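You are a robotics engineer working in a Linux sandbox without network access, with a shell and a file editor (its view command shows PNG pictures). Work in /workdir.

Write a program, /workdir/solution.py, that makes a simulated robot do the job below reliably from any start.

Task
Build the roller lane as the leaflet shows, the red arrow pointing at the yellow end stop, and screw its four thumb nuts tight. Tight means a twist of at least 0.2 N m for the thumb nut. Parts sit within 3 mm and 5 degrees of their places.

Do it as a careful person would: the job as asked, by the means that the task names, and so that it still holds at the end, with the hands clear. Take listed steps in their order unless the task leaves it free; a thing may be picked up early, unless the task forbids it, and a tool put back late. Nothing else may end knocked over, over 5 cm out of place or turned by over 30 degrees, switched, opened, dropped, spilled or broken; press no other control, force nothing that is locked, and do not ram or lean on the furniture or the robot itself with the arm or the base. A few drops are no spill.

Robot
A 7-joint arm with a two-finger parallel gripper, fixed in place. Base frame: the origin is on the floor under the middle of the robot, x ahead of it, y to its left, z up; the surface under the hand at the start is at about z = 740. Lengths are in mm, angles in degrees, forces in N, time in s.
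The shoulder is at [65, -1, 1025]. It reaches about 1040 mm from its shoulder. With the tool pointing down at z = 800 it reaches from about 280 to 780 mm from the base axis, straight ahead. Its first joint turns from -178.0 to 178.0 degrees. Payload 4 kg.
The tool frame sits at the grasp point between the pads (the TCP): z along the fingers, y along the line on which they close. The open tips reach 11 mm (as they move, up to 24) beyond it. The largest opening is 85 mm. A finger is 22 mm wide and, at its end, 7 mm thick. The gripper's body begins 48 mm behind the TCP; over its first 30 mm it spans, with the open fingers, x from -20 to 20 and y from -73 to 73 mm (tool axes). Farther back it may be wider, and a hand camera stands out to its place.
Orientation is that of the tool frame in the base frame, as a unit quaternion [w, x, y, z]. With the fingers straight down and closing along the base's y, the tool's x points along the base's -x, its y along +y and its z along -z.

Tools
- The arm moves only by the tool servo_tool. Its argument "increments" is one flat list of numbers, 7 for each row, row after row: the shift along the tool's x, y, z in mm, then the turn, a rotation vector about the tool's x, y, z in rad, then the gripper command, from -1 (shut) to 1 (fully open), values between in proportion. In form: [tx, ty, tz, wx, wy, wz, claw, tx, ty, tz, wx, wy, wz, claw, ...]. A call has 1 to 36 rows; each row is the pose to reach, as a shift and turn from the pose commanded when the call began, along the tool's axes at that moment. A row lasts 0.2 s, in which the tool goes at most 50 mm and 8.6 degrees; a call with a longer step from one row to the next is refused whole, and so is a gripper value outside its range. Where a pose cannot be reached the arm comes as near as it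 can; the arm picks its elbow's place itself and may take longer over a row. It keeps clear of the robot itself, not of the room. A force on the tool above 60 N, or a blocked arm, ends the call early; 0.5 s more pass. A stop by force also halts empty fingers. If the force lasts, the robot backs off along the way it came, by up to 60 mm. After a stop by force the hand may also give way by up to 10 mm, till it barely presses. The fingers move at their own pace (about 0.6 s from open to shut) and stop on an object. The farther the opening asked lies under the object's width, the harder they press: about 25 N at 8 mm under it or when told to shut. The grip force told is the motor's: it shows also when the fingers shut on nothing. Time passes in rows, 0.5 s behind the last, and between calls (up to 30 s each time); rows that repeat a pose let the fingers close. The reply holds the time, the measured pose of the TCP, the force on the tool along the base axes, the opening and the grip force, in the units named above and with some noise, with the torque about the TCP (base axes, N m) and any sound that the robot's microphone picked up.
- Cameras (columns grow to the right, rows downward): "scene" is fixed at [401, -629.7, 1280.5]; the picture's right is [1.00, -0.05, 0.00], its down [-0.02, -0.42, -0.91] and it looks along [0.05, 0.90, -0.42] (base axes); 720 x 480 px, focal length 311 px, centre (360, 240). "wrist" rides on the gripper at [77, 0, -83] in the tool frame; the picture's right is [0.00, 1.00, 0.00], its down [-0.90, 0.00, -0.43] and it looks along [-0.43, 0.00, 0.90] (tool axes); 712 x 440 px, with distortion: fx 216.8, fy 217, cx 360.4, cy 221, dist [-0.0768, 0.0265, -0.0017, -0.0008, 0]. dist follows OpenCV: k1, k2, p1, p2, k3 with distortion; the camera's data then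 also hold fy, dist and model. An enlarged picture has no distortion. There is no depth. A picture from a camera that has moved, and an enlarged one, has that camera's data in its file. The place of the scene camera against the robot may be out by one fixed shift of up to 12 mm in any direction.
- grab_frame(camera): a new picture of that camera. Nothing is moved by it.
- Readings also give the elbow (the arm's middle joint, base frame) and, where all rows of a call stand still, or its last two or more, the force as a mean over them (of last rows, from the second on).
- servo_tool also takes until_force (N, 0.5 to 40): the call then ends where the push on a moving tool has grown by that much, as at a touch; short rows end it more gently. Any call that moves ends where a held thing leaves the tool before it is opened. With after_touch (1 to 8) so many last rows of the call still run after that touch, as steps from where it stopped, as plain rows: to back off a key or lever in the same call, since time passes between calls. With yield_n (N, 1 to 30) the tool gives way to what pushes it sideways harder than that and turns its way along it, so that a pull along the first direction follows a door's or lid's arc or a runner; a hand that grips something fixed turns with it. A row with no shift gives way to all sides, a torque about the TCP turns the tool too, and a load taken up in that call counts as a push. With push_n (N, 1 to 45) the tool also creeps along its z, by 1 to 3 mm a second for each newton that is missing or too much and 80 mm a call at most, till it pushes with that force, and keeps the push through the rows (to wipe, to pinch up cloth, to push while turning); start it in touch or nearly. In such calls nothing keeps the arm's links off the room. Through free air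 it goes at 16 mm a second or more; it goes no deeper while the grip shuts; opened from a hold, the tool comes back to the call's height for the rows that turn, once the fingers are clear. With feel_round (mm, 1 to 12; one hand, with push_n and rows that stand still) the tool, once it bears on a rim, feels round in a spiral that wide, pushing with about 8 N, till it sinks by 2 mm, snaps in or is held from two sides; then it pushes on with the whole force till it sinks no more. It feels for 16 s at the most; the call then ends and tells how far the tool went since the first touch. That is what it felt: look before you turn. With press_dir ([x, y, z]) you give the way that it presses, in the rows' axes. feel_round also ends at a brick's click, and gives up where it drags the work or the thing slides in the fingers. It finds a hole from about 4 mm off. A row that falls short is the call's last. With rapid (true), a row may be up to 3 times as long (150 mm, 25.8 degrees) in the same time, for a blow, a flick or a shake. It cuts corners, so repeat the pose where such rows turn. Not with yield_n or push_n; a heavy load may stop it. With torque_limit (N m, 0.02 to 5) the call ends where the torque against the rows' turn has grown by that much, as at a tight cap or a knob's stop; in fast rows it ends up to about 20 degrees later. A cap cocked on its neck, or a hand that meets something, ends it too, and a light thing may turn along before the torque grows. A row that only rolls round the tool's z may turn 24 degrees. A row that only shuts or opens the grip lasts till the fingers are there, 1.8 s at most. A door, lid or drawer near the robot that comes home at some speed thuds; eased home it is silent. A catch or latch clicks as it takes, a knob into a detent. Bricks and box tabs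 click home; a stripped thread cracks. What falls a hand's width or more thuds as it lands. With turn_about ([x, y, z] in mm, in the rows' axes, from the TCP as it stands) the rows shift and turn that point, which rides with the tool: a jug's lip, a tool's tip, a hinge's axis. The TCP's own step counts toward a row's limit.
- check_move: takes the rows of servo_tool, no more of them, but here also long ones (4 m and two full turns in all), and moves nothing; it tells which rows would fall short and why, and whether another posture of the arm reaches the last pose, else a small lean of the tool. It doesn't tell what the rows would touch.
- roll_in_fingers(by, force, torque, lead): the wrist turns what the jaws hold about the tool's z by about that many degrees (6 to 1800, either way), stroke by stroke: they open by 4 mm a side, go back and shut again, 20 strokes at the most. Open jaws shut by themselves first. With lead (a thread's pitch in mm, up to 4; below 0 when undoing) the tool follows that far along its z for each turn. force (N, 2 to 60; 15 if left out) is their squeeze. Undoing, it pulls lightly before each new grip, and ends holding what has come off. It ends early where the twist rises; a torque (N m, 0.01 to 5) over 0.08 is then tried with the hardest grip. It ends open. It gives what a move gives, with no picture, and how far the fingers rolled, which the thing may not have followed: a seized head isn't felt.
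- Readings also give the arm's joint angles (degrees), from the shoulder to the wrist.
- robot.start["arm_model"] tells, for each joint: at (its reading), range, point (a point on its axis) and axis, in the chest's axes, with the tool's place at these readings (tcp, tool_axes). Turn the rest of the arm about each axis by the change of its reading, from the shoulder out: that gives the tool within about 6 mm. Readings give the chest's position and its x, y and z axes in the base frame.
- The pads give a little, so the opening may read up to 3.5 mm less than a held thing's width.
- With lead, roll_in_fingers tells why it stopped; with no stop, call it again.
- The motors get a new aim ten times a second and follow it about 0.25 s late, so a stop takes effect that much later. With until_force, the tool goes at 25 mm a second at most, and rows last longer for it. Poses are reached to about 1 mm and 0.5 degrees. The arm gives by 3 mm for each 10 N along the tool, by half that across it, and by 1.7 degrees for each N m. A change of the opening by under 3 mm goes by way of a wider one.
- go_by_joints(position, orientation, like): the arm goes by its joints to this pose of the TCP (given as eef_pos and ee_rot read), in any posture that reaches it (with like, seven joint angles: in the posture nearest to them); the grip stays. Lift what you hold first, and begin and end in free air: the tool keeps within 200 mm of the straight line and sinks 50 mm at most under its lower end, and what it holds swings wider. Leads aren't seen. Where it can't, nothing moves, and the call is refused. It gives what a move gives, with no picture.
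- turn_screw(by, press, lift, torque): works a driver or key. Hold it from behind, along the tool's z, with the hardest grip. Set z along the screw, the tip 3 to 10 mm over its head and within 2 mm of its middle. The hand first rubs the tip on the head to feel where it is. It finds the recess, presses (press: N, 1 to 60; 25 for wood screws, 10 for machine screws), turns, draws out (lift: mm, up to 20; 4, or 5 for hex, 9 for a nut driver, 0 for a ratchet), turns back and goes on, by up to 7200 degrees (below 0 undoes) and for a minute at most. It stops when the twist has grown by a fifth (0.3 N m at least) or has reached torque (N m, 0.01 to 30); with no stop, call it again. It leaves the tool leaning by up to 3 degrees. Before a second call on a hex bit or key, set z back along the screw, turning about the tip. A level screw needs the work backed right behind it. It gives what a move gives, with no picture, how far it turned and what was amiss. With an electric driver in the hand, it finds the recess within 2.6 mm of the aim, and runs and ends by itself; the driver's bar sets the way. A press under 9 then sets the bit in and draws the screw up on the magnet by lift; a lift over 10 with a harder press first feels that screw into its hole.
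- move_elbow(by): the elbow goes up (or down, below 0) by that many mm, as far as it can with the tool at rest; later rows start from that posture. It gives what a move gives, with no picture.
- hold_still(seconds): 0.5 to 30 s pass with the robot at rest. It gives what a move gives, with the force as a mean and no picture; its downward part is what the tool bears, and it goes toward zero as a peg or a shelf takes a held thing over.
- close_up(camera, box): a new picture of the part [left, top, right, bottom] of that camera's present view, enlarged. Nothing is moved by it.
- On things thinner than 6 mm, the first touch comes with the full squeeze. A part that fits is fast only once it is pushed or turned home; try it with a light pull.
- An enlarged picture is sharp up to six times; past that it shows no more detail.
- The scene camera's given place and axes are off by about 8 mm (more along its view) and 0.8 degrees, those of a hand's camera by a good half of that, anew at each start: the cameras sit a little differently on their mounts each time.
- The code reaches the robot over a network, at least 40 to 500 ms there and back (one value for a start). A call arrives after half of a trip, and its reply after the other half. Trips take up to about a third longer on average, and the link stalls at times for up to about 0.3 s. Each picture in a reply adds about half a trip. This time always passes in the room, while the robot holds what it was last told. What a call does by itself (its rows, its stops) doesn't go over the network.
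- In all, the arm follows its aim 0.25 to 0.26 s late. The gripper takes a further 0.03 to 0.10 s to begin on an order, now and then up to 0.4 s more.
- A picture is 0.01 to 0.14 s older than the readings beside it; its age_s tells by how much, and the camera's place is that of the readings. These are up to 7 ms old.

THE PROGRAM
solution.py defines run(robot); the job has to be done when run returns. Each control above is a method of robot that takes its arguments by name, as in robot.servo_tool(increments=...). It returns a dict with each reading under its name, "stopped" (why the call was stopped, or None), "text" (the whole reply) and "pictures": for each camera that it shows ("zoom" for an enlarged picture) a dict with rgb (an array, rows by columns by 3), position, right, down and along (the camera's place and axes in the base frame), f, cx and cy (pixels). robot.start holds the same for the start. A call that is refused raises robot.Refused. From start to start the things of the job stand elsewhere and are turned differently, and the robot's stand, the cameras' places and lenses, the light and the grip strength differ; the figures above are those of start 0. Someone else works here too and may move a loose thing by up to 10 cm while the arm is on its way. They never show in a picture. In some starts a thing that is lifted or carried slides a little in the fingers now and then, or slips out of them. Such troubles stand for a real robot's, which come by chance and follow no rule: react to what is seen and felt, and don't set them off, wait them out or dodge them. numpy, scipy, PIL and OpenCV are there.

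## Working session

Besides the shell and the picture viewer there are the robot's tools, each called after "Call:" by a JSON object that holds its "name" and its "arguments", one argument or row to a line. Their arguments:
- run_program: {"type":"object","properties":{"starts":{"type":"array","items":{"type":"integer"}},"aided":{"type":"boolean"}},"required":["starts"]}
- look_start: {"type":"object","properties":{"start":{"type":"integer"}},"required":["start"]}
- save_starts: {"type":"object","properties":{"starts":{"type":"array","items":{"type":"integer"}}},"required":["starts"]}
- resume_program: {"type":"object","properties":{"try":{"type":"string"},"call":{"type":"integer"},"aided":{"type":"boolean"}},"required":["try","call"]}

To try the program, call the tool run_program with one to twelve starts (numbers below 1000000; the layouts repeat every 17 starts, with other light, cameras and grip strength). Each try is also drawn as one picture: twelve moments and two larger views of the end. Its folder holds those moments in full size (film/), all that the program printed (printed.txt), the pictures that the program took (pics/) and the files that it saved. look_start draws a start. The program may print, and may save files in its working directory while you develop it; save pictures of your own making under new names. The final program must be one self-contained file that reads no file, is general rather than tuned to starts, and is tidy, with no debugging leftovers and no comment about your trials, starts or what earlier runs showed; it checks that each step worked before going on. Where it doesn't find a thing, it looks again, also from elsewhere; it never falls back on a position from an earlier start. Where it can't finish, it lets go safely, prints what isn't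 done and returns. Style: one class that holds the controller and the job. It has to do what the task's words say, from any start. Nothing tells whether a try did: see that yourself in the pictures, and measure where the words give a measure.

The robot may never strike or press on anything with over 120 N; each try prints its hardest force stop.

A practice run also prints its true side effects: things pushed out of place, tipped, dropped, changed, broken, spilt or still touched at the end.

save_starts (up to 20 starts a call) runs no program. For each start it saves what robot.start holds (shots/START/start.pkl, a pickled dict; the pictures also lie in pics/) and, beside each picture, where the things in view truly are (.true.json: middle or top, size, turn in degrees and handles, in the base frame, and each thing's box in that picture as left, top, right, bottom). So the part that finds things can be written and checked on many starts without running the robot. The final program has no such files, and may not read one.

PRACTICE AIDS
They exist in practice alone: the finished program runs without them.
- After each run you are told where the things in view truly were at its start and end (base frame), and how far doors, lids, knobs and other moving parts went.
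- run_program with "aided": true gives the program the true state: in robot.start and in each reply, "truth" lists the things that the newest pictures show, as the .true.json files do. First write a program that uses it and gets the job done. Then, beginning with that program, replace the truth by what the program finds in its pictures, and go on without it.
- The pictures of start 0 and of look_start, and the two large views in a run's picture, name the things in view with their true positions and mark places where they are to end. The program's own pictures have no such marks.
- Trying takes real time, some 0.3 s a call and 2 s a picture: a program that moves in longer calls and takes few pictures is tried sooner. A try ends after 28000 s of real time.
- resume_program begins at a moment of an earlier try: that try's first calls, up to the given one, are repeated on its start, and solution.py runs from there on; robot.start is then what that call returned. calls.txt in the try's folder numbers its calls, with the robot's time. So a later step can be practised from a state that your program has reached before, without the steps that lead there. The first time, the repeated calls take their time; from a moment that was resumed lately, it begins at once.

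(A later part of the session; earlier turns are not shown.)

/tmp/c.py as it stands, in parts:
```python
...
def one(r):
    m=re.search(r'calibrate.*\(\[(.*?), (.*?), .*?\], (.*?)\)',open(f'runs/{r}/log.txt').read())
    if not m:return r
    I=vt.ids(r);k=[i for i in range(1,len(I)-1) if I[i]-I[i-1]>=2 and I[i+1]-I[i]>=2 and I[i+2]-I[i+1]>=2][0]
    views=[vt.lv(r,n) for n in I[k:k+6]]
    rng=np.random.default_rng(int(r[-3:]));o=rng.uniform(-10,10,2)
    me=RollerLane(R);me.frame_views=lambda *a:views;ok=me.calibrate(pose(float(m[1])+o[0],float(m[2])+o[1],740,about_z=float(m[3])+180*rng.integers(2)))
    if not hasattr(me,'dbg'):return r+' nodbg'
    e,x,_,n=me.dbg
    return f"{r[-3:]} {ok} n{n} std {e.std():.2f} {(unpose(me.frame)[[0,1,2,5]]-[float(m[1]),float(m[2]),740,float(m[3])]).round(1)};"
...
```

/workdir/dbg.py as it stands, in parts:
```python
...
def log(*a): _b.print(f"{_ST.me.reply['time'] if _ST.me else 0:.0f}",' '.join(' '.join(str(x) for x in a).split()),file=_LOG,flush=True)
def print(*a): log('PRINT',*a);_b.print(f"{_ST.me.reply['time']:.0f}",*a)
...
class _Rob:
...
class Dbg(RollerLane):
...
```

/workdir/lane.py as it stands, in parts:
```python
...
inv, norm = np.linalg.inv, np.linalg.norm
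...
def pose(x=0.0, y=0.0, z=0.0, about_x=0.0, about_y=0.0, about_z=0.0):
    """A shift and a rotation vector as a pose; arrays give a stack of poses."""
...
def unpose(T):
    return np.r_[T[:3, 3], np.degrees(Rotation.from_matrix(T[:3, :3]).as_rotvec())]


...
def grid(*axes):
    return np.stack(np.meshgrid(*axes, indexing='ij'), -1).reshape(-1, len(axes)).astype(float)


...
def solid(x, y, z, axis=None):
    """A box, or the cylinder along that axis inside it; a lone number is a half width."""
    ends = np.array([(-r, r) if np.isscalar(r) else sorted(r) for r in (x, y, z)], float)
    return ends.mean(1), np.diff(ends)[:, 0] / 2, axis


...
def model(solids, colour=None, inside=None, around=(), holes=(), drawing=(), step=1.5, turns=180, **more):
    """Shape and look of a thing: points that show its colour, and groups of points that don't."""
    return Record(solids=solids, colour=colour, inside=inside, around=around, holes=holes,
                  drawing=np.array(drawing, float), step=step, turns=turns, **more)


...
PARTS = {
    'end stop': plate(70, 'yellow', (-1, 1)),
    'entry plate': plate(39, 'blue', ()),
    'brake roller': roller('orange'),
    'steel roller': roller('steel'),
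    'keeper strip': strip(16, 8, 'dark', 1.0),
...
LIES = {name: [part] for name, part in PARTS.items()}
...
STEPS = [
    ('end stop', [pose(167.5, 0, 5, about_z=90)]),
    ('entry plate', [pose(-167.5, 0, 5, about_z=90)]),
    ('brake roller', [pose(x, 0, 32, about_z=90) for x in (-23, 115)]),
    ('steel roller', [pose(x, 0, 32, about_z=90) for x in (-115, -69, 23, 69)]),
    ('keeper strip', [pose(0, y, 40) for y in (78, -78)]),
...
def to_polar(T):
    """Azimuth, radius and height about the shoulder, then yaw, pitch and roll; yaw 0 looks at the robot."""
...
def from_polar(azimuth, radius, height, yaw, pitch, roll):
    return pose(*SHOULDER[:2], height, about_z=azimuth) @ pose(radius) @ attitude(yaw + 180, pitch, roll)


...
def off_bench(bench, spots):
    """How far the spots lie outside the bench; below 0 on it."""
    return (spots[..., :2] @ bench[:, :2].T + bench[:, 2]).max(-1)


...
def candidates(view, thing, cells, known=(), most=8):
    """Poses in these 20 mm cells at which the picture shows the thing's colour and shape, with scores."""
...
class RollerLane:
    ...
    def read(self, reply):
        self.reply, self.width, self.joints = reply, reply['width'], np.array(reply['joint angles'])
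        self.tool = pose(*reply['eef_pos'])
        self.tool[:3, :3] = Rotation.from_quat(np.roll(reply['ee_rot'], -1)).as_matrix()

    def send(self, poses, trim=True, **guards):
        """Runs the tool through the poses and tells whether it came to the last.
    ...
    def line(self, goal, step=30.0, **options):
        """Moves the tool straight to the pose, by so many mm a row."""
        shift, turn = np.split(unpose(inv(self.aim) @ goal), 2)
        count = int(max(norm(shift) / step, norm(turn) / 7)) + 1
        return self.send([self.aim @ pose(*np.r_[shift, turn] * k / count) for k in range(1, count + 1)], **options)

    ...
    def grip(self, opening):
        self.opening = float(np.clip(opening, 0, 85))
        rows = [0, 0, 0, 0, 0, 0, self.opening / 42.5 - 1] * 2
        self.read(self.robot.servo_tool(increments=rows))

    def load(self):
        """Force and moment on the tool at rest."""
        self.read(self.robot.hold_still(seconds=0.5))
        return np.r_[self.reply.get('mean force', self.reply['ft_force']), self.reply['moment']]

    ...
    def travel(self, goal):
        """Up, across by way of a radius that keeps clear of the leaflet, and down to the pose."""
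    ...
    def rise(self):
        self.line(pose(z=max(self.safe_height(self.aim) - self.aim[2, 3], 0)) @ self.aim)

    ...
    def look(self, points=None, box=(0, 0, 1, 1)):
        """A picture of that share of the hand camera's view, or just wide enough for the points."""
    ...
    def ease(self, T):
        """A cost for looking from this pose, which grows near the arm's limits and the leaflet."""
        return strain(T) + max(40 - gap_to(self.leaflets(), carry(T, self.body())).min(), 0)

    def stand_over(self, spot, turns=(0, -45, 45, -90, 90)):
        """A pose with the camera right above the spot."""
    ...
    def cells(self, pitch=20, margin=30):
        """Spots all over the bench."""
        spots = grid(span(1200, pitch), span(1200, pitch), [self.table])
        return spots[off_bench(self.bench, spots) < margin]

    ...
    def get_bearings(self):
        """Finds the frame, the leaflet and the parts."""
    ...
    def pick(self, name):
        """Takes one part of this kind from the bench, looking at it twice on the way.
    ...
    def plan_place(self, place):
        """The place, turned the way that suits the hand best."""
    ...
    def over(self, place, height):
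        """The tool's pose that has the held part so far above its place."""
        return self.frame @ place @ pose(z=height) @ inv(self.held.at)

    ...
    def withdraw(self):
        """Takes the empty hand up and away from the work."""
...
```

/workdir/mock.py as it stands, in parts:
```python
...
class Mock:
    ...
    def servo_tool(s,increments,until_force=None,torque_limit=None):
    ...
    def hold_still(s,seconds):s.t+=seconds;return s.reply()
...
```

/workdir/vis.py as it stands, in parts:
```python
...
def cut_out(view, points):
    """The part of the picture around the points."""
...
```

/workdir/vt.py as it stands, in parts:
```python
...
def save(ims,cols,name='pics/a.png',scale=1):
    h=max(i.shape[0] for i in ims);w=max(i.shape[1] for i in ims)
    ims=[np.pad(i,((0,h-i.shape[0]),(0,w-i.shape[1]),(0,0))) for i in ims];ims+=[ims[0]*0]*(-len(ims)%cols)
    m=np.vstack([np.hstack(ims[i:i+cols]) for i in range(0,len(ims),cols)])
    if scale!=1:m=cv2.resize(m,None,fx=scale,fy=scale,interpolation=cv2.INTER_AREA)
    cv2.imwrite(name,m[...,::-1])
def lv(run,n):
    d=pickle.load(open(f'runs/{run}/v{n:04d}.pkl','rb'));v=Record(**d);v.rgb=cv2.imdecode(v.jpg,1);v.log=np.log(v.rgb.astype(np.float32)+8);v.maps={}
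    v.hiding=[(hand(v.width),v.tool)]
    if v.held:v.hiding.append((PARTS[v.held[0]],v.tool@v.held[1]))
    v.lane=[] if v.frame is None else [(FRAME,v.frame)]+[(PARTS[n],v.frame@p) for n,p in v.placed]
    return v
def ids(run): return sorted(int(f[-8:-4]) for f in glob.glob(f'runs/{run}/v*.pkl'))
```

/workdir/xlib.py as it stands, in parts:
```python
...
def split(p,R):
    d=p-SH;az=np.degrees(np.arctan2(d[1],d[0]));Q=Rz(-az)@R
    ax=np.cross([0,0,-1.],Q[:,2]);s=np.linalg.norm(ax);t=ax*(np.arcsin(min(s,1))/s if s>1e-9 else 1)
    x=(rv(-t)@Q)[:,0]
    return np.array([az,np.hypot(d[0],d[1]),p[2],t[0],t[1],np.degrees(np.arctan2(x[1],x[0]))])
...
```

View /workdir/pics/a.png

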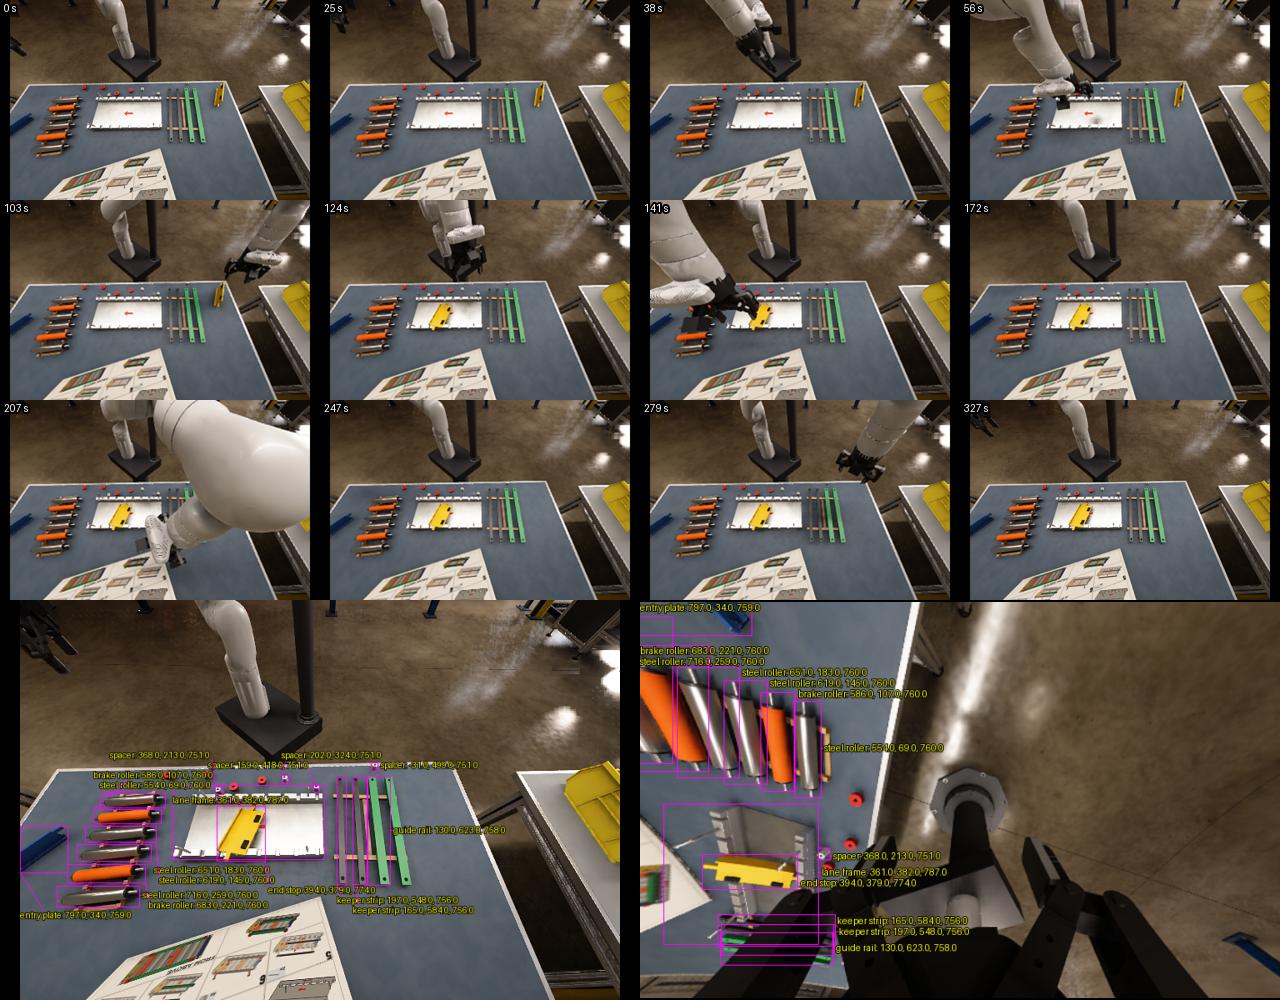

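```bash
cd /workdir && sed -i 's/for i in range(1,len(I)-1) if I\[i\]-I\[i-1\]>=2 and I\[i+1\]-I\[i\]>=2 and I\[i+2\]-I\[i+1\]>=2/for i in range(1,len(I)-1) if I[i]-I[i-1]>=2 and I[i+1]-I[i]>=2/' /tmp/c.py && python /tmp/c.py
cat > exp6.py <<'E'

def drop_on_way(me,goal,rng,frac=None):
    """lets go of the held part somewhere on its way"""
    paths=[];send=me.send;me.send=lambda p,*a,**k:paths.append(p) or True
    try: me.travel(goal)
    finally: del me.send
    path=paths[0];k=max(1,int(len(path)*(rng.uniform(0.1,1) if frac is None else frac)))
    if k>30: me.send(path[:k-8]);path=path[k-8:];k=8
    held=me.held;me.held=None
    rows=np.array([np.r_[unpose(inv(me.aim)@T),(0 if i<k-1 else held.thing.width+14)/42.5-1] for i,T in enumerate(path[:k+1]+[path[:k+1][-1]])])
    rows[:,3:6]=np.radians(rows[:,3:6]);me.read(me.robot.servo_tool(increments=rows.ravel().tolist()));me.aim=me.tool
    me.opening=85.;me.line(pose(z=40)@me.aim);me.robot.hold_still(seconds=3)
    return (path[k-1]@held.at)[:3,3]
def run(robot):
    me=_ST.me=Dbg(_Rob(robot));rng=np.random.default_rng(int(abs(me.tool[1,3])*10))
    try:
        me.get_bearings()
        names=['end stop','entry plate','steel roller','brake roller','keeper strip','guide rail','spacer','spacer','thumb nut','thumb nut']
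        for name in rng.permutation(names).tolist():
            try:
                if not me.loose[name]:continue
                me.pick(name);pl=dict(STEPS)[name];place=me.plan_place(pl[rng.integers(len(pl))])
                p=drop_on_way(me,me.over(place,70),rng)
                me.travel(me.stand_over(p[:2]));w=me.look()
                t=[x for x in (w.truth_['things'] if isinstance(w.truth_,dict) else w.truth_) if x['name']==name and all(norm(a[:2,3]-x['centre'][:2])>12 for a in me.loose[name])]
                x=min(t,key=lambda x:norm(x['centre'][:2]-p[:2])) if t else None
                spot=np.array(x['centre'][:2]) if x else None
                if name=='thumb nut':
                    c=[c for lie in LIES[name] for c in candidates(w,lie,me.cells(),[(PARTS[name],a) for a in me.loose[name]]+[(model([solid(28,18,(0,7))]),me.frame)],2)]
                    c=[(s-norm(a[:2,3]-p[:2])/1000,a) for s,a in c if s>.35]
                    if c:spot=max(c,key=lambda c:c[0])[1][:2,3]
                if spot is None or off_bench(me.bench,spot)>20: log('DROP',name,w.id,'gone',p.round(),x and x['centre']);continue
                V=[]
                azimuth,radius=to_polar(pose(*spot))[:2]
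                for yaw in (100,0,-100):
                    o=[from_polar(azimuth,radius-b,me.table+h,yaw*f,pi,0) for b in (0,40,80) for h in (170,220) for f in (1,.7) for pi in (5,20)]
                    me.travel(o[int(np.argmin([me.ease(T)+i/8 for i,T in enumerate(o)]))]);me.load()
                    r=PARTS[name].radius+45
                    V.append(me.look(np.r_[spot,me.table]+grid([-r,r],[-r,r],[0,60])).id)
                log('DROP',name,w.id,V,p.round(),spot.round(),x and (x['centre'],x.get('yaw'),x.get('tilt')))
            except me.troubles as e: log('ERR',e);me.held=None;me.grip(60);me.rise()
        me.withdraw()
    except Exception: log(_tb.format_exc());raise
E
cat lane.py dbg.py exp6.py > solution.py
```

```text
102 True n6 std 0.11 [-0.8 0.7 -0.7 -0.3]; 105 True n6 std 0.07 [ 0.1 0.3 -0.4 -0.2]; 106 True n6 std 0.16 [-0. 0.1 -0.2 -0.4]; 107 True n6 std 0.16 [-0.5 0. -0.3 -0. ]; 108 True n6 std 0.11 [ 0.7 0.4 -0.5 -0.4]; 109 True n6 std 0.10 [-0.6 0.3 -0.3 0.2]; 111 True n6 std 0.08 [ 0.4 -0.7 -0.7 0.2]; 112 True n6 std 0.11 [-0.4 0.2 -0.5 -0.1]; 113 True n6 std 0.12 [-0.1 0.7 -0.7 0.1]; 114 True n6 std 0.12 [-0. 0.7 -0.3 -0.1]; 116 True n6 std 0.10 [-0.4 0.5 -0.4 0.1]; 012_start118 nodbg 017_start119 120 True n6 std 0.05 [ 0.2 0.1 -0.1 -0.1]; 121 True n6 std 0.07 [-0.3 0.3 -0. 0.2]; 123 True n6 std 0.06 [-0.1 -0.6 -0.6 -0.4]; 125 True n6 std 0.17 [ 0. 0.7 -0.4 -0.2]; 127 True n6 std 0.10 [-0.2 -0.5 -0.2 0.1]; 129 True n6 std 0.10 [-0.2 0.6 -0.6 -0.3]; 131 True n6 std 0.15 [ 0.3 0.7 -0.6 -0.1]; 132 True n6 std 0.10 [-0.2 0.1 -0.3 0.2]; 133 True n6 std 0.11 [-0.8 0.2 -0.4 0.1]; 134 True n6 std 0.15 [ 0.5 0.2 -0.4 -0.2]; 135 True n6 std 0.05 [-0.3 0.5 -0.4 -0.4]; 
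```

Call:
{"name": "run_program", "arguments": {
  "starts": [119,125,120,121,123,127,131,133],
  "aided": true
}}

```text
start 119: the program ran to its end; ended at 477 s after 263 calls; force stops 0; side effects: none; picture: runs/018_start119/film.png
truly, at the start (base frame, mm): lane frame middle [535.0, 309.0, 787.0], turned -62.0 degrees; steel roller middle [772.0, 110.0, 760.0], turned 43.0 degrees; steel roller middle [661.0, 8.0, 760.0], turned 43.0 degrees; brake roller middle [698.0, 42.0, 760.0], turned 43.0 degrees; steel roller middle [845.0, 177.0, 760.0], turned 43.0 degrees; steel roller middle [735.0, 76.0, 760.0], turned 43.0 degrees; brake roller middle [809.0, 143.0, 760.0], turned 43.0 degrees; end stop middle [97.0, 635.0, 775.0], turned 117.0 degrees; entry plate middle [880.0, -67.0, 759.0], turned -140.0 degrees; spacer middle [368.0, 161.0, 751.0], turned 170.0 degrees; spacer middle [207.0, 356.0, 751.0], turned 175.0 degrees; keeper strip middle [326.0, 510.0, 756.0], turned 41.0 degrees; guide rail middle [260.0, 585.0, 758.0], turned 41.0 degrees; spacer middle [467.0, 58.0, 751.0], turned -49.0 degrees; spacer middle [371.0, 213.0, 751.0], turned 6.0 degrees; keeper strip middle [295.0, 546.0, 756.0], turned 41.0 degrees
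truly, at the end (base frame, mm): lane frame middle [535.0, 309.0, 787.0], turned -62.0 degrees; steel roller middle [777.0, 114.0, 760.0], turned 42.0 degrees; steel roller middle [652.0, 178.0, 759.0], turned 50.0 degrees; brake roller middle [640.0, 151.0, 772.0], turned 127.0 degrees; steel roller middle [845.0, 177.0, 760.0], turned 43.0 degrees; steel roller middle [733.0, 70.0, 760.0], turned 45.0 degrees; brake roller middle [808.0, 143.0, 760.0], turned 43.0 degrees; end stop middle [396.0, 515.0, 775.0], turned 119.0 degrees; entry plate middle [526.0, 389.0, 785.0], turned -91.0 degrees; spacer middle [397.0, 202.0, 751.0], turned 157.0 degrees; spacer middle [354.0, 370.0, 751.0], turned 172.0 degrees; keeper strip middle [326.0, 510.0, 756.0], turned 41.0 degrees; guide rail middle [261.0, 589.0, 758.0], turned 41.0 degrees; spacer middle [467.0, 58.0, 751.0], turned -49.0 degrees; spacer middle [371.0, 213.0, 751.0], turned 6.0 degrees; keeper strip middle [295.0, 546.0, 756.0], turned 41.0 degrees

start 125: the program ran to its end; ended at 444 s after 266 calls; force stops 0; side effects: lane spacer on the floor; picture: runs/018_start125/film.png
truly, at the start (base frame, mm): lane frame middle [477.0, 367.0, 787.0], turned -44.0 degrees; steel roller middle [705.0, 188.0, 760.0], turned 45.0 degrees; steel roller middle [599.0, 82.0, 760.0], turned 45.0 degrees; brake roller middle [634.0, 118.0, 760.0], turned 45.0 degrees; steel roller middle [775.0, 259.0, 760.0], turned 45.0 degrees; steel roller middle [669.0, 153.0, 760.0], turned 45.0 degrees; brake roller middle [740.0, 224.0, 760.0], turned 45.0 degrees; end stop middle [0.0, 696.0, 775.0], turned -152.0 degrees; entry plate middle [868.0, 67.0, 759.0], turned -156.0 degrees;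 spacer middle [327.0, 274.0, 751.0], turned -121.0 degrees; spacer middle [375.0, 296.0, 751.0], turned 138.0 degrees; keeper strip middle [273.0, 583.0, 756.0], turned 44.0 degrees; guide rail middle [548.0, 498.0, 746.0], turned -46.0 degrees; spacer middle [240.0, 422.0, 751.0], turned 150.0 degrees; spacer middle [416.0, 664.0, 751.0], turned 107.0 degrees; keeper strip middle [240.0, 618.0, 756.0], turned 44.0 degrees
truly, at the end (base frame, mm): lane frame middle [477.0, 367.0, 787.0], turned -44.0 degrees; steel roller middle [706.0, 188.0, 760.0], turned 43.0 degrees; steel roller middle [557.0, 249.0, 777.0], turned 103.0 degrees; brake roller middle [616.0, 299.0, 759.0], turned 55.0 degrees; steel roller middle [770.0, 254.0, 760.0], turned 45.0 degrees; steel roller middle [669.0, 152.0, 760.0], turned 44.0 degrees; brake roller middle [740.0, 224.0, 760.0], turned 44.0 degrees; end stop middle [-7.0, 713.0, 775.0], turned -152.0 degrees; entry plate middle [660.0, 339.0, 757.0], turned 46.0 degrees; spacer middle [274.0, 311.0, 751.0], turned -97.0 degrees; keeper strip middle [326.0, 505.0, 769.0], turned 17.0 degrees; guide rail middle [566.0, 494.0, 746.0], turned -39.0 degrees; spacer middle [240.0, 422.0, 751.0], turned 150.0 degrees; spacer middle [416.0, 664.0, 751.0], turned 107.0 degrees; keeper strip middle [240.0, 618.0, 756.0], turned 44.0 degrees; guide rail middle [168.0, 693.0, 758.0], turned 44.0 degrees

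start 120: the program ran to its end; ended at 414 s after 263 calls; force stops 0; side effects: none; picture: runs/018_start120/film.png
truly, at the start (base frame, mm): lane frame middle [518.0, -65.0, 787.0], turned 88.0 degrees; steel roller middle [576.0, -391.0, 760.0], turned -15.0 degrees; steel roller middle [431.0, -353.0, 760.0], turned -15.0 degrees; brake roller middle [479.0, -366.0, 760.0], turned -15.0 degrees; steel roller middle [673.0, -416.0, 760.0], turned -15.0 degrees; steel roller middle [527.0, -378.0, 760.0], turned -15.0 degrees; brake roller middle [624.0, -404.0, 760.0], turned -15.0 degrees; end stop middle [428.0, 517.0, 775.0], turned 124.0 degrees; entry plate middle [528.0, -581.0, 759.0], turned 57.0 degrees; spacer middle [283.0, 63.0, 751.0], turned -82.0 degrees; spacer middle [280.0, -93.0, 751.0], turned 113.0 degrees; keeper strip middle [470.0, 180.0, 756.0], turned 3.0 degrees; guide rail middle [465.0, 280.0, 758.0], turned 3.0 degrees; spacer middle [393.0, 34.0, 751.0], turned -50.0 degrees; spacer middle [385.0, 76.0, 751.0], turned -116.0 degrees; keeper strip middle [468.0, 228.0, 756.0], turned 3.0 degrees
truly, at the end (base frame, mm): lane frame middle [518.0, -65.0, 787.0], turned 88.0 degrees; steel roller middle [576.0, -391.0, 760.0], turned -15.0 degrees; steel roller middle [513.0, -156.0, 784.0], turned 78.0 degrees; brake roller middle [475.0, -271.0, 759.0], turned -164.0 degrees; steel roller middle [672.0, -416.0, 760.0], turned -15.0 degrees; steel roller middle [528.0, -379.0, 760.0], turned -16.0 degrees; brake roller middle [624.0, -403.0, 760.0], turned -15.0 degrees; end stop middle [494.0, 376.0, 757.0], turned 122.0 degrees; entry plate middle [539.0, -512.0, 759.0], turned 65.0 degrees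; spacer middle [283.0, 63.0, 751.0], turned -82.0 degrees; spacer middle [280.0, -93.0, 751.0], turned 113.0 degrees; keeper strip middle [470.0, 8.0, 777.0], turned -62.0 degrees; guide rail middle [476.0, 275.0, 758.0], turned -2.0 degrees; spacer middle [393.0, 86.0, 751.0], turned -49.0 degrees; spacer middle [553.0, 7.0, 756.0], turned -135.0 degrees; keeper strip middle [468.0, 229.0, 756.0], turned 2.0 degrees

start 121: the program ran to its end; ended at 427 s after 266 calls; force stops 0; side effects: none; picture: runs/018_start121/film.png
truly, at the start (base frame, mm): lane frame middle [487.0, -184.0, 787.0], turned -82.0 degrees; steel roller middle [490.0, -518.0, 760.0], turned 1.0 degrees; steel roller middle [341.0, -521.0, 760.0], turned 1.0 degrees; brake roller middle [391.0, -520.0, 760.0], turned 1.0 degrees; steel roller middle [590.0, -517.0, 760.0], turned 1.0 degrees; steel roller middle [441.0, -519.0, 760.0], turned 1.0 degrees; brake roller middle [540.0, -518.0, 760.0], turned 1.0 degrees; end stop middle [469.0, 321.0, 775.0], turned -59.0 degrees; entry plate middle [363.0, -716.0, 759.0], turned 48.0 degrees; spacer middle [331.0, -199.0, 751.0], turned 0.0 degrees; spacer middle [314.0, 34.0, 751.0], turned 77.0 degrees; keeper strip middle [527.0, 72.0, 756.0], turned -2.0 degrees; guide rail middle [530.0, 172.0, 758.0], turned -2.0 degrees; spacer middle [344.0, 140.0, 751.0], turned -37.0 degrees; spacer middle [310.0, -64.0, 751.0], turned 69.0 degrees; keeper strip middle [529.0, 120.0, 756.0], turned -2.0 degrees
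truly, at the end (base frame, mm): lane frame middle [487.0, -184.0, 787.0], turned -82.0 degrees; steel roller middle [490.0, -518.0, 760.0], turned 1.0 degrees; steel roller middle [475.0, -115.0, 784.0], turned 86.0 degrees; brake roller middle [393.0, -514.0, 760.0], turned 1.0 degrees; steel roller middle [590.0, -517.0, 760.0], turned 1.0 degrees; steel roller middle [440.0, -519.0, 760.0], turned 1.0 degrees; brake roller middle [540.0, -518.0, 760.0], turned 1.0 degrees; end stop middle [468.0, 331.0, 749.0], turned 126.0 degrees; entry plate middle [536.0, -410.0, 759.0], turned 84.0 degrees; spacer middle [331.0, -193.0, 751.0], turned 1.0 degrees; spacer middle [314.0, 34.0, 751.0], turned 77.0 degrees; keeper strip middle [585.0, -123.0, 780.0], turned -47.0 degrees; guide rail middle [515.0, -33.0, 780.0], turned -35.0 degrees; spacer middle [373.0, 29.0, 748.0], turned 17.0 degrees; spacer middle [310.0, -64.0, 751.0], turned 69.0 degrees; keeper strip middle [529.0, 120.0, 756.0], turned -2.0 degrees

start 123: the program ran to its end; ended at 448 s after 267 calls; force stops 0; side effects: none; picture: runs/018_start123/film.png
truly, at the start (base frame, mm): lane frame middle [463.0, 16.0, 787.0], turned -89.0 degrees; steel roller middle [566.0, -335.0, 760.0], turned -17.0 degrees; steel roller middle [422.0, -291.0, 760.0], turned -17.0 degrees; brake roller middle [470.0, -306.0, 760.0], turned -17.0 degrees; steel roller middle [661.0, -365.0, 760.0], turned -17.0 degrees; steel roller middle [518.0, -321.0, 760.0], turned -17.0 degrees; brake roller middle [613.0, -350.0, 760.0], turned -17.0 degrees; end stop middle [400.0, 477.0, 775.0], turned 75.0 degrees; entry plate middle [442.0, -502.0, 759.0], turned 88.0 degrees; spacer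 middle [589.0, -21.0, 751.0], turned 49.0 degrees; spacer middle [346.0, -136.0, 751.0], turned 16.0 degrees; keeper strip middle [481.0, 239.0, 756.0], turned 2.0 degrees; guide rail middle [478.0, 339.0, 758.0], turned 2.0 degrees; spacer middle [319.0, 152.0, 751.0], turned -139.0 degrees; spacer middle [306.0, 97.0, 751.0], turned -49.0 degrees; keeper strip middle [479.0, 287.0, 756.0], turned 2.0 degrees
truly, at the end (base frame, mm): lane frame middle [463.0, 16.0, 787.0], turned -89.0 degrees; steel roller middle [565.0, -335.0, 760.0], turned -17.0 degrees; steel roller middle [456.0, -93.0, 759.0], turned 42.0 degrees; brake roller middle [460.0, -201.0, 757.0], turned -90.0 degrees; steel roller middle [661.0, -365.0, 760.0], turned -17.0 degrees; steel roller middle [518.0, -321.0, 760.0], turned -19.0 degrees; brake roller middle [613.0, -350.0, 760.0], turned -17.0 degrees; end stop middle [586.0, 100.0, 800.0], turned 88.0 degrees; entry plate middle [594.0, -69.0, 770.0], turned -179.0 degrees; spacer middle [589.0, -21.0, 751.0], turned 49.0 degrees; spacer middle [522.0, -57.0, 753.0], turned 81.0 degrees; keeper strip middle [459.0, 197.0, 772.0], turned 10.0 degrees; guide rail middle [438.0, 117.0, 783.0], turned 49.0 degrees; spacer middle [319.0, 152.0, 751.0], turned -139.0 degrees; spacer middle [306.0, 97.0, 751.0], turned -49.0 degrees; keeper strip middle [479.0, 287.0, 756.0], turned 2.0 degrees

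start 127: the program ran to its end; ended at 463 s after 279 calls; force stops 0; side effects: none; picture: runs/018_start127/film.png
truly, at the start (base frame, mm): lane frame middle [358.0, 332.0, 787.0], turned -45.0 degrees; steel roller middle [658.0, 78.0, 760.0], turned 46.0 degrees; steel roller middle [553.0, -29.0, 760.0], turned 46.0 degrees; brake roller middle [588.0, 6.0, 760.0], turned 46.0 degrees; steel roller middle [849.0, 225.0, 754.0], turned 56.0 degrees; steel roller middle [623.0, 42.0, 760.0], turned 46.0 degrees; brake roller middle [693.0, 113.0, 760.0], turned 46.0 degrees; end stop middle [0.0, 590.0, 775.0], turned -48.0 degrees; entry plate middle [733.0, -25.0, 759.0], turned 141.0 degrees; spacer middle [527.0, 441.0, 751.0], turned -36.0 degrees; spacer middle [140.0, 388.0, 751.0], turned -135.0 degrees; keeper strip middle [204.0, 507.0, 756.0], turned 46.0 degrees; guide rail middle [188.0, 646.0, 758.0], turned 37.0 degrees; spacer middle [528.0, 352.0, 751.0], turned 70.0 degrees; spacer middle [32.0, 476.0, 751.0], turned 55.0 degrees; keeper strip middle [169.0, 541.0, 756.0], turned 46.0 degrees
truly, at the end (base frame, mm): lane frame middle [358.0, 332.0, 787.0], turned -45.0 degrees; steel roller middle [658.0, 78.0, 760.0], turned 46.0 degrees; steel roller middle [547.0, -28.0, 760.0], turned 41.0 degrees; brake roller middle [588.0, 7.0, 760.0], turned 46.0 degrees; steel roller middle [849.0, 225.0, 754.0], turned 56.0 degrees; steel roller middle [623.0, 42.0, 760.0], turned 46.0 degrees; brake roller middle [651.0, 154.0, 759.0], turned 60.0 degrees; end stop middle [71.0, 614.0, 749.0], turned 128.0 degrees; entry plate middle [294.0, 422.0, 770.0], turned -126.0 degrees; spacer middle [527.0, 441.0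, 751.0], turned -36.0 degrees; spacer middle [164.0, 372.0, 748.0], turned -124.0 degrees; keeper strip middle [196.0, 505.0, 756.0], turned 45.0 degrees; guide rail middle [277.0, 326.0, 762.0], turned 135.0 degrees; spacer middle [528.0, 352.0, 751.0], turned 70.0 degrees; spacer middle [28.0, 476.0, 751.0], turned 44.0 degrees; keeper strip middle [168.0, 540.0, 756.0], turned 47.0 degrees

start 131: the program ran to its end; ended at 481 s after 278 calls; force stops 0; side effects: none; picture: runs/018_start131/film.png
truly, at the start (base frame, mm): lane frame middle [361.0, 382.0, 787.0], turned -46.0 degrees; steel roller middle [651.0, 183.0, 760.0], turned 50.0 degrees; steel roller middle [554.0, 69.0, 760.0], turned 50.0 degrees; brake roller middle [586.0, 107.0, 760.0], turned 50.0 degrees; steel roller middle [716.0, 259.0, 760.0], turned 50.0 degrees; steel roller middle [619.0, 145.0, 760.0], turned 50.0 degrees; brake roller middle [683.0, 221.0, 760.0], turned 50.0 degrees; end stop middle [-80.0, 693.0, 775.0], turned -69.0 degrees; entry plate middle [797.0, 34.0, 759.0], turned -84.0 degrees; spacer middle [-31.0, 499.0, 751.0], turned 2.0 degrees; spacer middle [159.0, 418.0, 751.0], turned -95.0 degrees; keeper strip middle [197.0, 548.0, 756.0], turned 42.0 degrees; guide rail middle [130.0, 623.0, 758.0], turned 42.0 degrees; spacer middle [202.0, 324.0, 751.0], turned 125.0 degrees; spacer middle [368.0, 213.0, 751.0], turned -48.0 degrees; keeper strip middle [165.0, 584.0, 756.0], turned 42.0 degrees
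truly, at the end (base frame, mm): lane frame middle [361.0, 382.0, 787.0], turned -46.0 degrees; steel roller middle [655.0, 184.0, 760.0], turned 48.0 degrees; steel roller middle [526.0, 216.0, 754.0], turned 113.0 degrees; brake roller middle [443.0, 301.0, 772.0], turned 134.0 degrees; steel roller middle [716.0, 259.0, 760.0], turned 50.0 degrees; steel roller middle [626.0, 137.0, 760.0], turned 51.0 degrees; brake roller middle [683.0, 221.0, 760.0], turned 50.0 degrees; end stop middle [458.0, 435.0, 779.0], turned -145.0 degrees; entry plate middle [794.0, 46.0, 759.0], turned -86.0 degrees; spacer middle [-31.0, 499.0, 751.0], turned 2.0 degrees; spacer middle [159.0, 418.0, 751.0], turned -95.0 degrees; keeper strip middle [354.0, 432.0, 776.0], turned 104.0 degrees; guide rail middle [235.0, 479.0, 778.0], turned 81.0 degrees; spacer middle [215.0, 365.0, 751.0], turned 146.0 degrees; spacer middle [556.0, 188.0, 748.0], turned 112.0 degrees; keeper strip middle [165.0, 584.0, 756.0], turned 42.0 degrees

start 133: the program ran to its end; ended at 432 s after 258 calls; force stops 0; side effects: none; picture: runs/018_start133/film.png
truly, at the start (base frame, mm): lane frame middle [453.0, -119.0, 787.0], turned -91.0 degrees; steel roller middle [489.0, -415.0, 760.0], turned 6.0 degrees; steel roller middle [340.0, -432.0, 760.0], turned 6.0 degrees; brake roller middle [389.0, -426.0, 760.0], turned 6.0 degrees; steel roller middle [588.0, -405.0, 760.0], turned 6.0 degrees; steel roller middle [439.0, -421.0, 760.0], turned 6.0 degrees; brake roller middle [539.0, -410.0, 760.0], turned 6.0 degrees; end stop middle [395.0, 377.0, 775.0], turned -89.0 degrees; entry plate middle [455.0, -679.0, 759.0], turned 121.0 degrees; spacer middle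 [597.0, 81.0, 751.0], turned -124.0 degrees; spacer middle [318.0, -236.0, 751.0], turned 90.0 degrees; keeper strip middle [433.0, 161.0, 756.0], turned 0.0 degrees; guide rail middle [493.0, 459.0, 746.0], turned 169.0 degrees; spacer middle [603.0, 27.0, 751.0], turned 49.0 degrees; spacer middle [609.0, -211.0, 751.0], turned 111.0 degrees; keeper strip middle [434.0, 209.0, 756.0], turned 0.0 degrees
truly, at the end (base frame, mm): lane frame middle [453.0, -119.0, 787.0], turned -91.0 degrees; steel roller middle [489.0, -416.0, 760.0], turned 6.0 degrees; steel roller middle [444.0, -247.0, 788.0], turned 71.0 degrees; brake roller middle [456.0, -266.0, 759.0], turned 46.0 degrees; steel roller middle [588.0, -405.0, 760.0], turned 6.0 degrees; steel roller middle [439.0, -421.0, 760.0], turned 6.0 degrees; brake roller middle [539.0, -410.0, 760.0], turned 6.0 degrees; end stop middle [544.0, 119.0, 775.0], turned -90.0 degrees; entry plate middle [569.0, -20.0, 776.0], turned 24.0 degrees; spacer middle [597.0, 81.0, 751.0], turned -124.0 degrees; spacer middle [373.0, -358.0, 751.0], turned 23.0 degrees; keeper strip middle [433.0, 161.0, 756.0], turned 0.0 degrees; guide rail middle [493.0, 459.0, 746.0], turned 169.0 degrees; spacer middle [658.0, -235.0, 751.0], turned 103.0 degrees; spacer middle [609.0, -211.0, 751.0], turned 111.0 degrees; keeper strip middle [434.0, 209.0, 756.0], turned 0.0 degrees
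```

```bash
cd /workdir
cat > drops.py <<'E'
from vt import *
import re,ast
D=[]
for r in sorted(glob.glob('runs/018_*')):
    for l in open(r+'/log.txt'):
        m=re.match(r'\d+ DROP (\D+) (\d+) (\[.*?\]) \[(.*?)\] \[(.*?)\] (.*)',l)
        if m: D.append(Record(run=r[5:],name=m[1],wide=int(m[2]),ids=ast.literal_eval(m[3]),p=np.array(m[4].split(),float),spot=np.array(m[5].split(),float),true=ast.literal_eval(m[6])))
E
grep -h "gone\|ERR\|Trace" runs/018*/log.txt | cut -c1-120; python - <<'E'
from drops import *
print(len(D))
ims=[]
for k,d in enumerate(D):
    if d.name in('keeper strip','guide rail'):continue
    v=lv(d.run,d.ids[1]);r=100 if PARTS[d.name].radius else 35
    c=cut_out(v,np.r_[d.spot,755]+grid([-r,r],[-r,r],[0]))
    im=cv2.resize(c.rgb,(180,160));cv2.putText(im,f"{k} {d.name[:3]} {d.true and d.true[2]}",(2,12),0,.45,(255,255,0),1);ims.append((d.name,im))
save([i for n,i in sorted(ims,key=lambda x:x[0])],9)
E
```

```text
275 ERR the fingers did not get the keeper strip
373 ERR the spacer is not where it was seen
383 ERR the fingers did not get the spacer
178 ERR the fingers did not get the spacer
343 DROP guide rail 199 gone [490. 148. 867.] None
426 ERR the fingers did not get the keeper strip
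74
```

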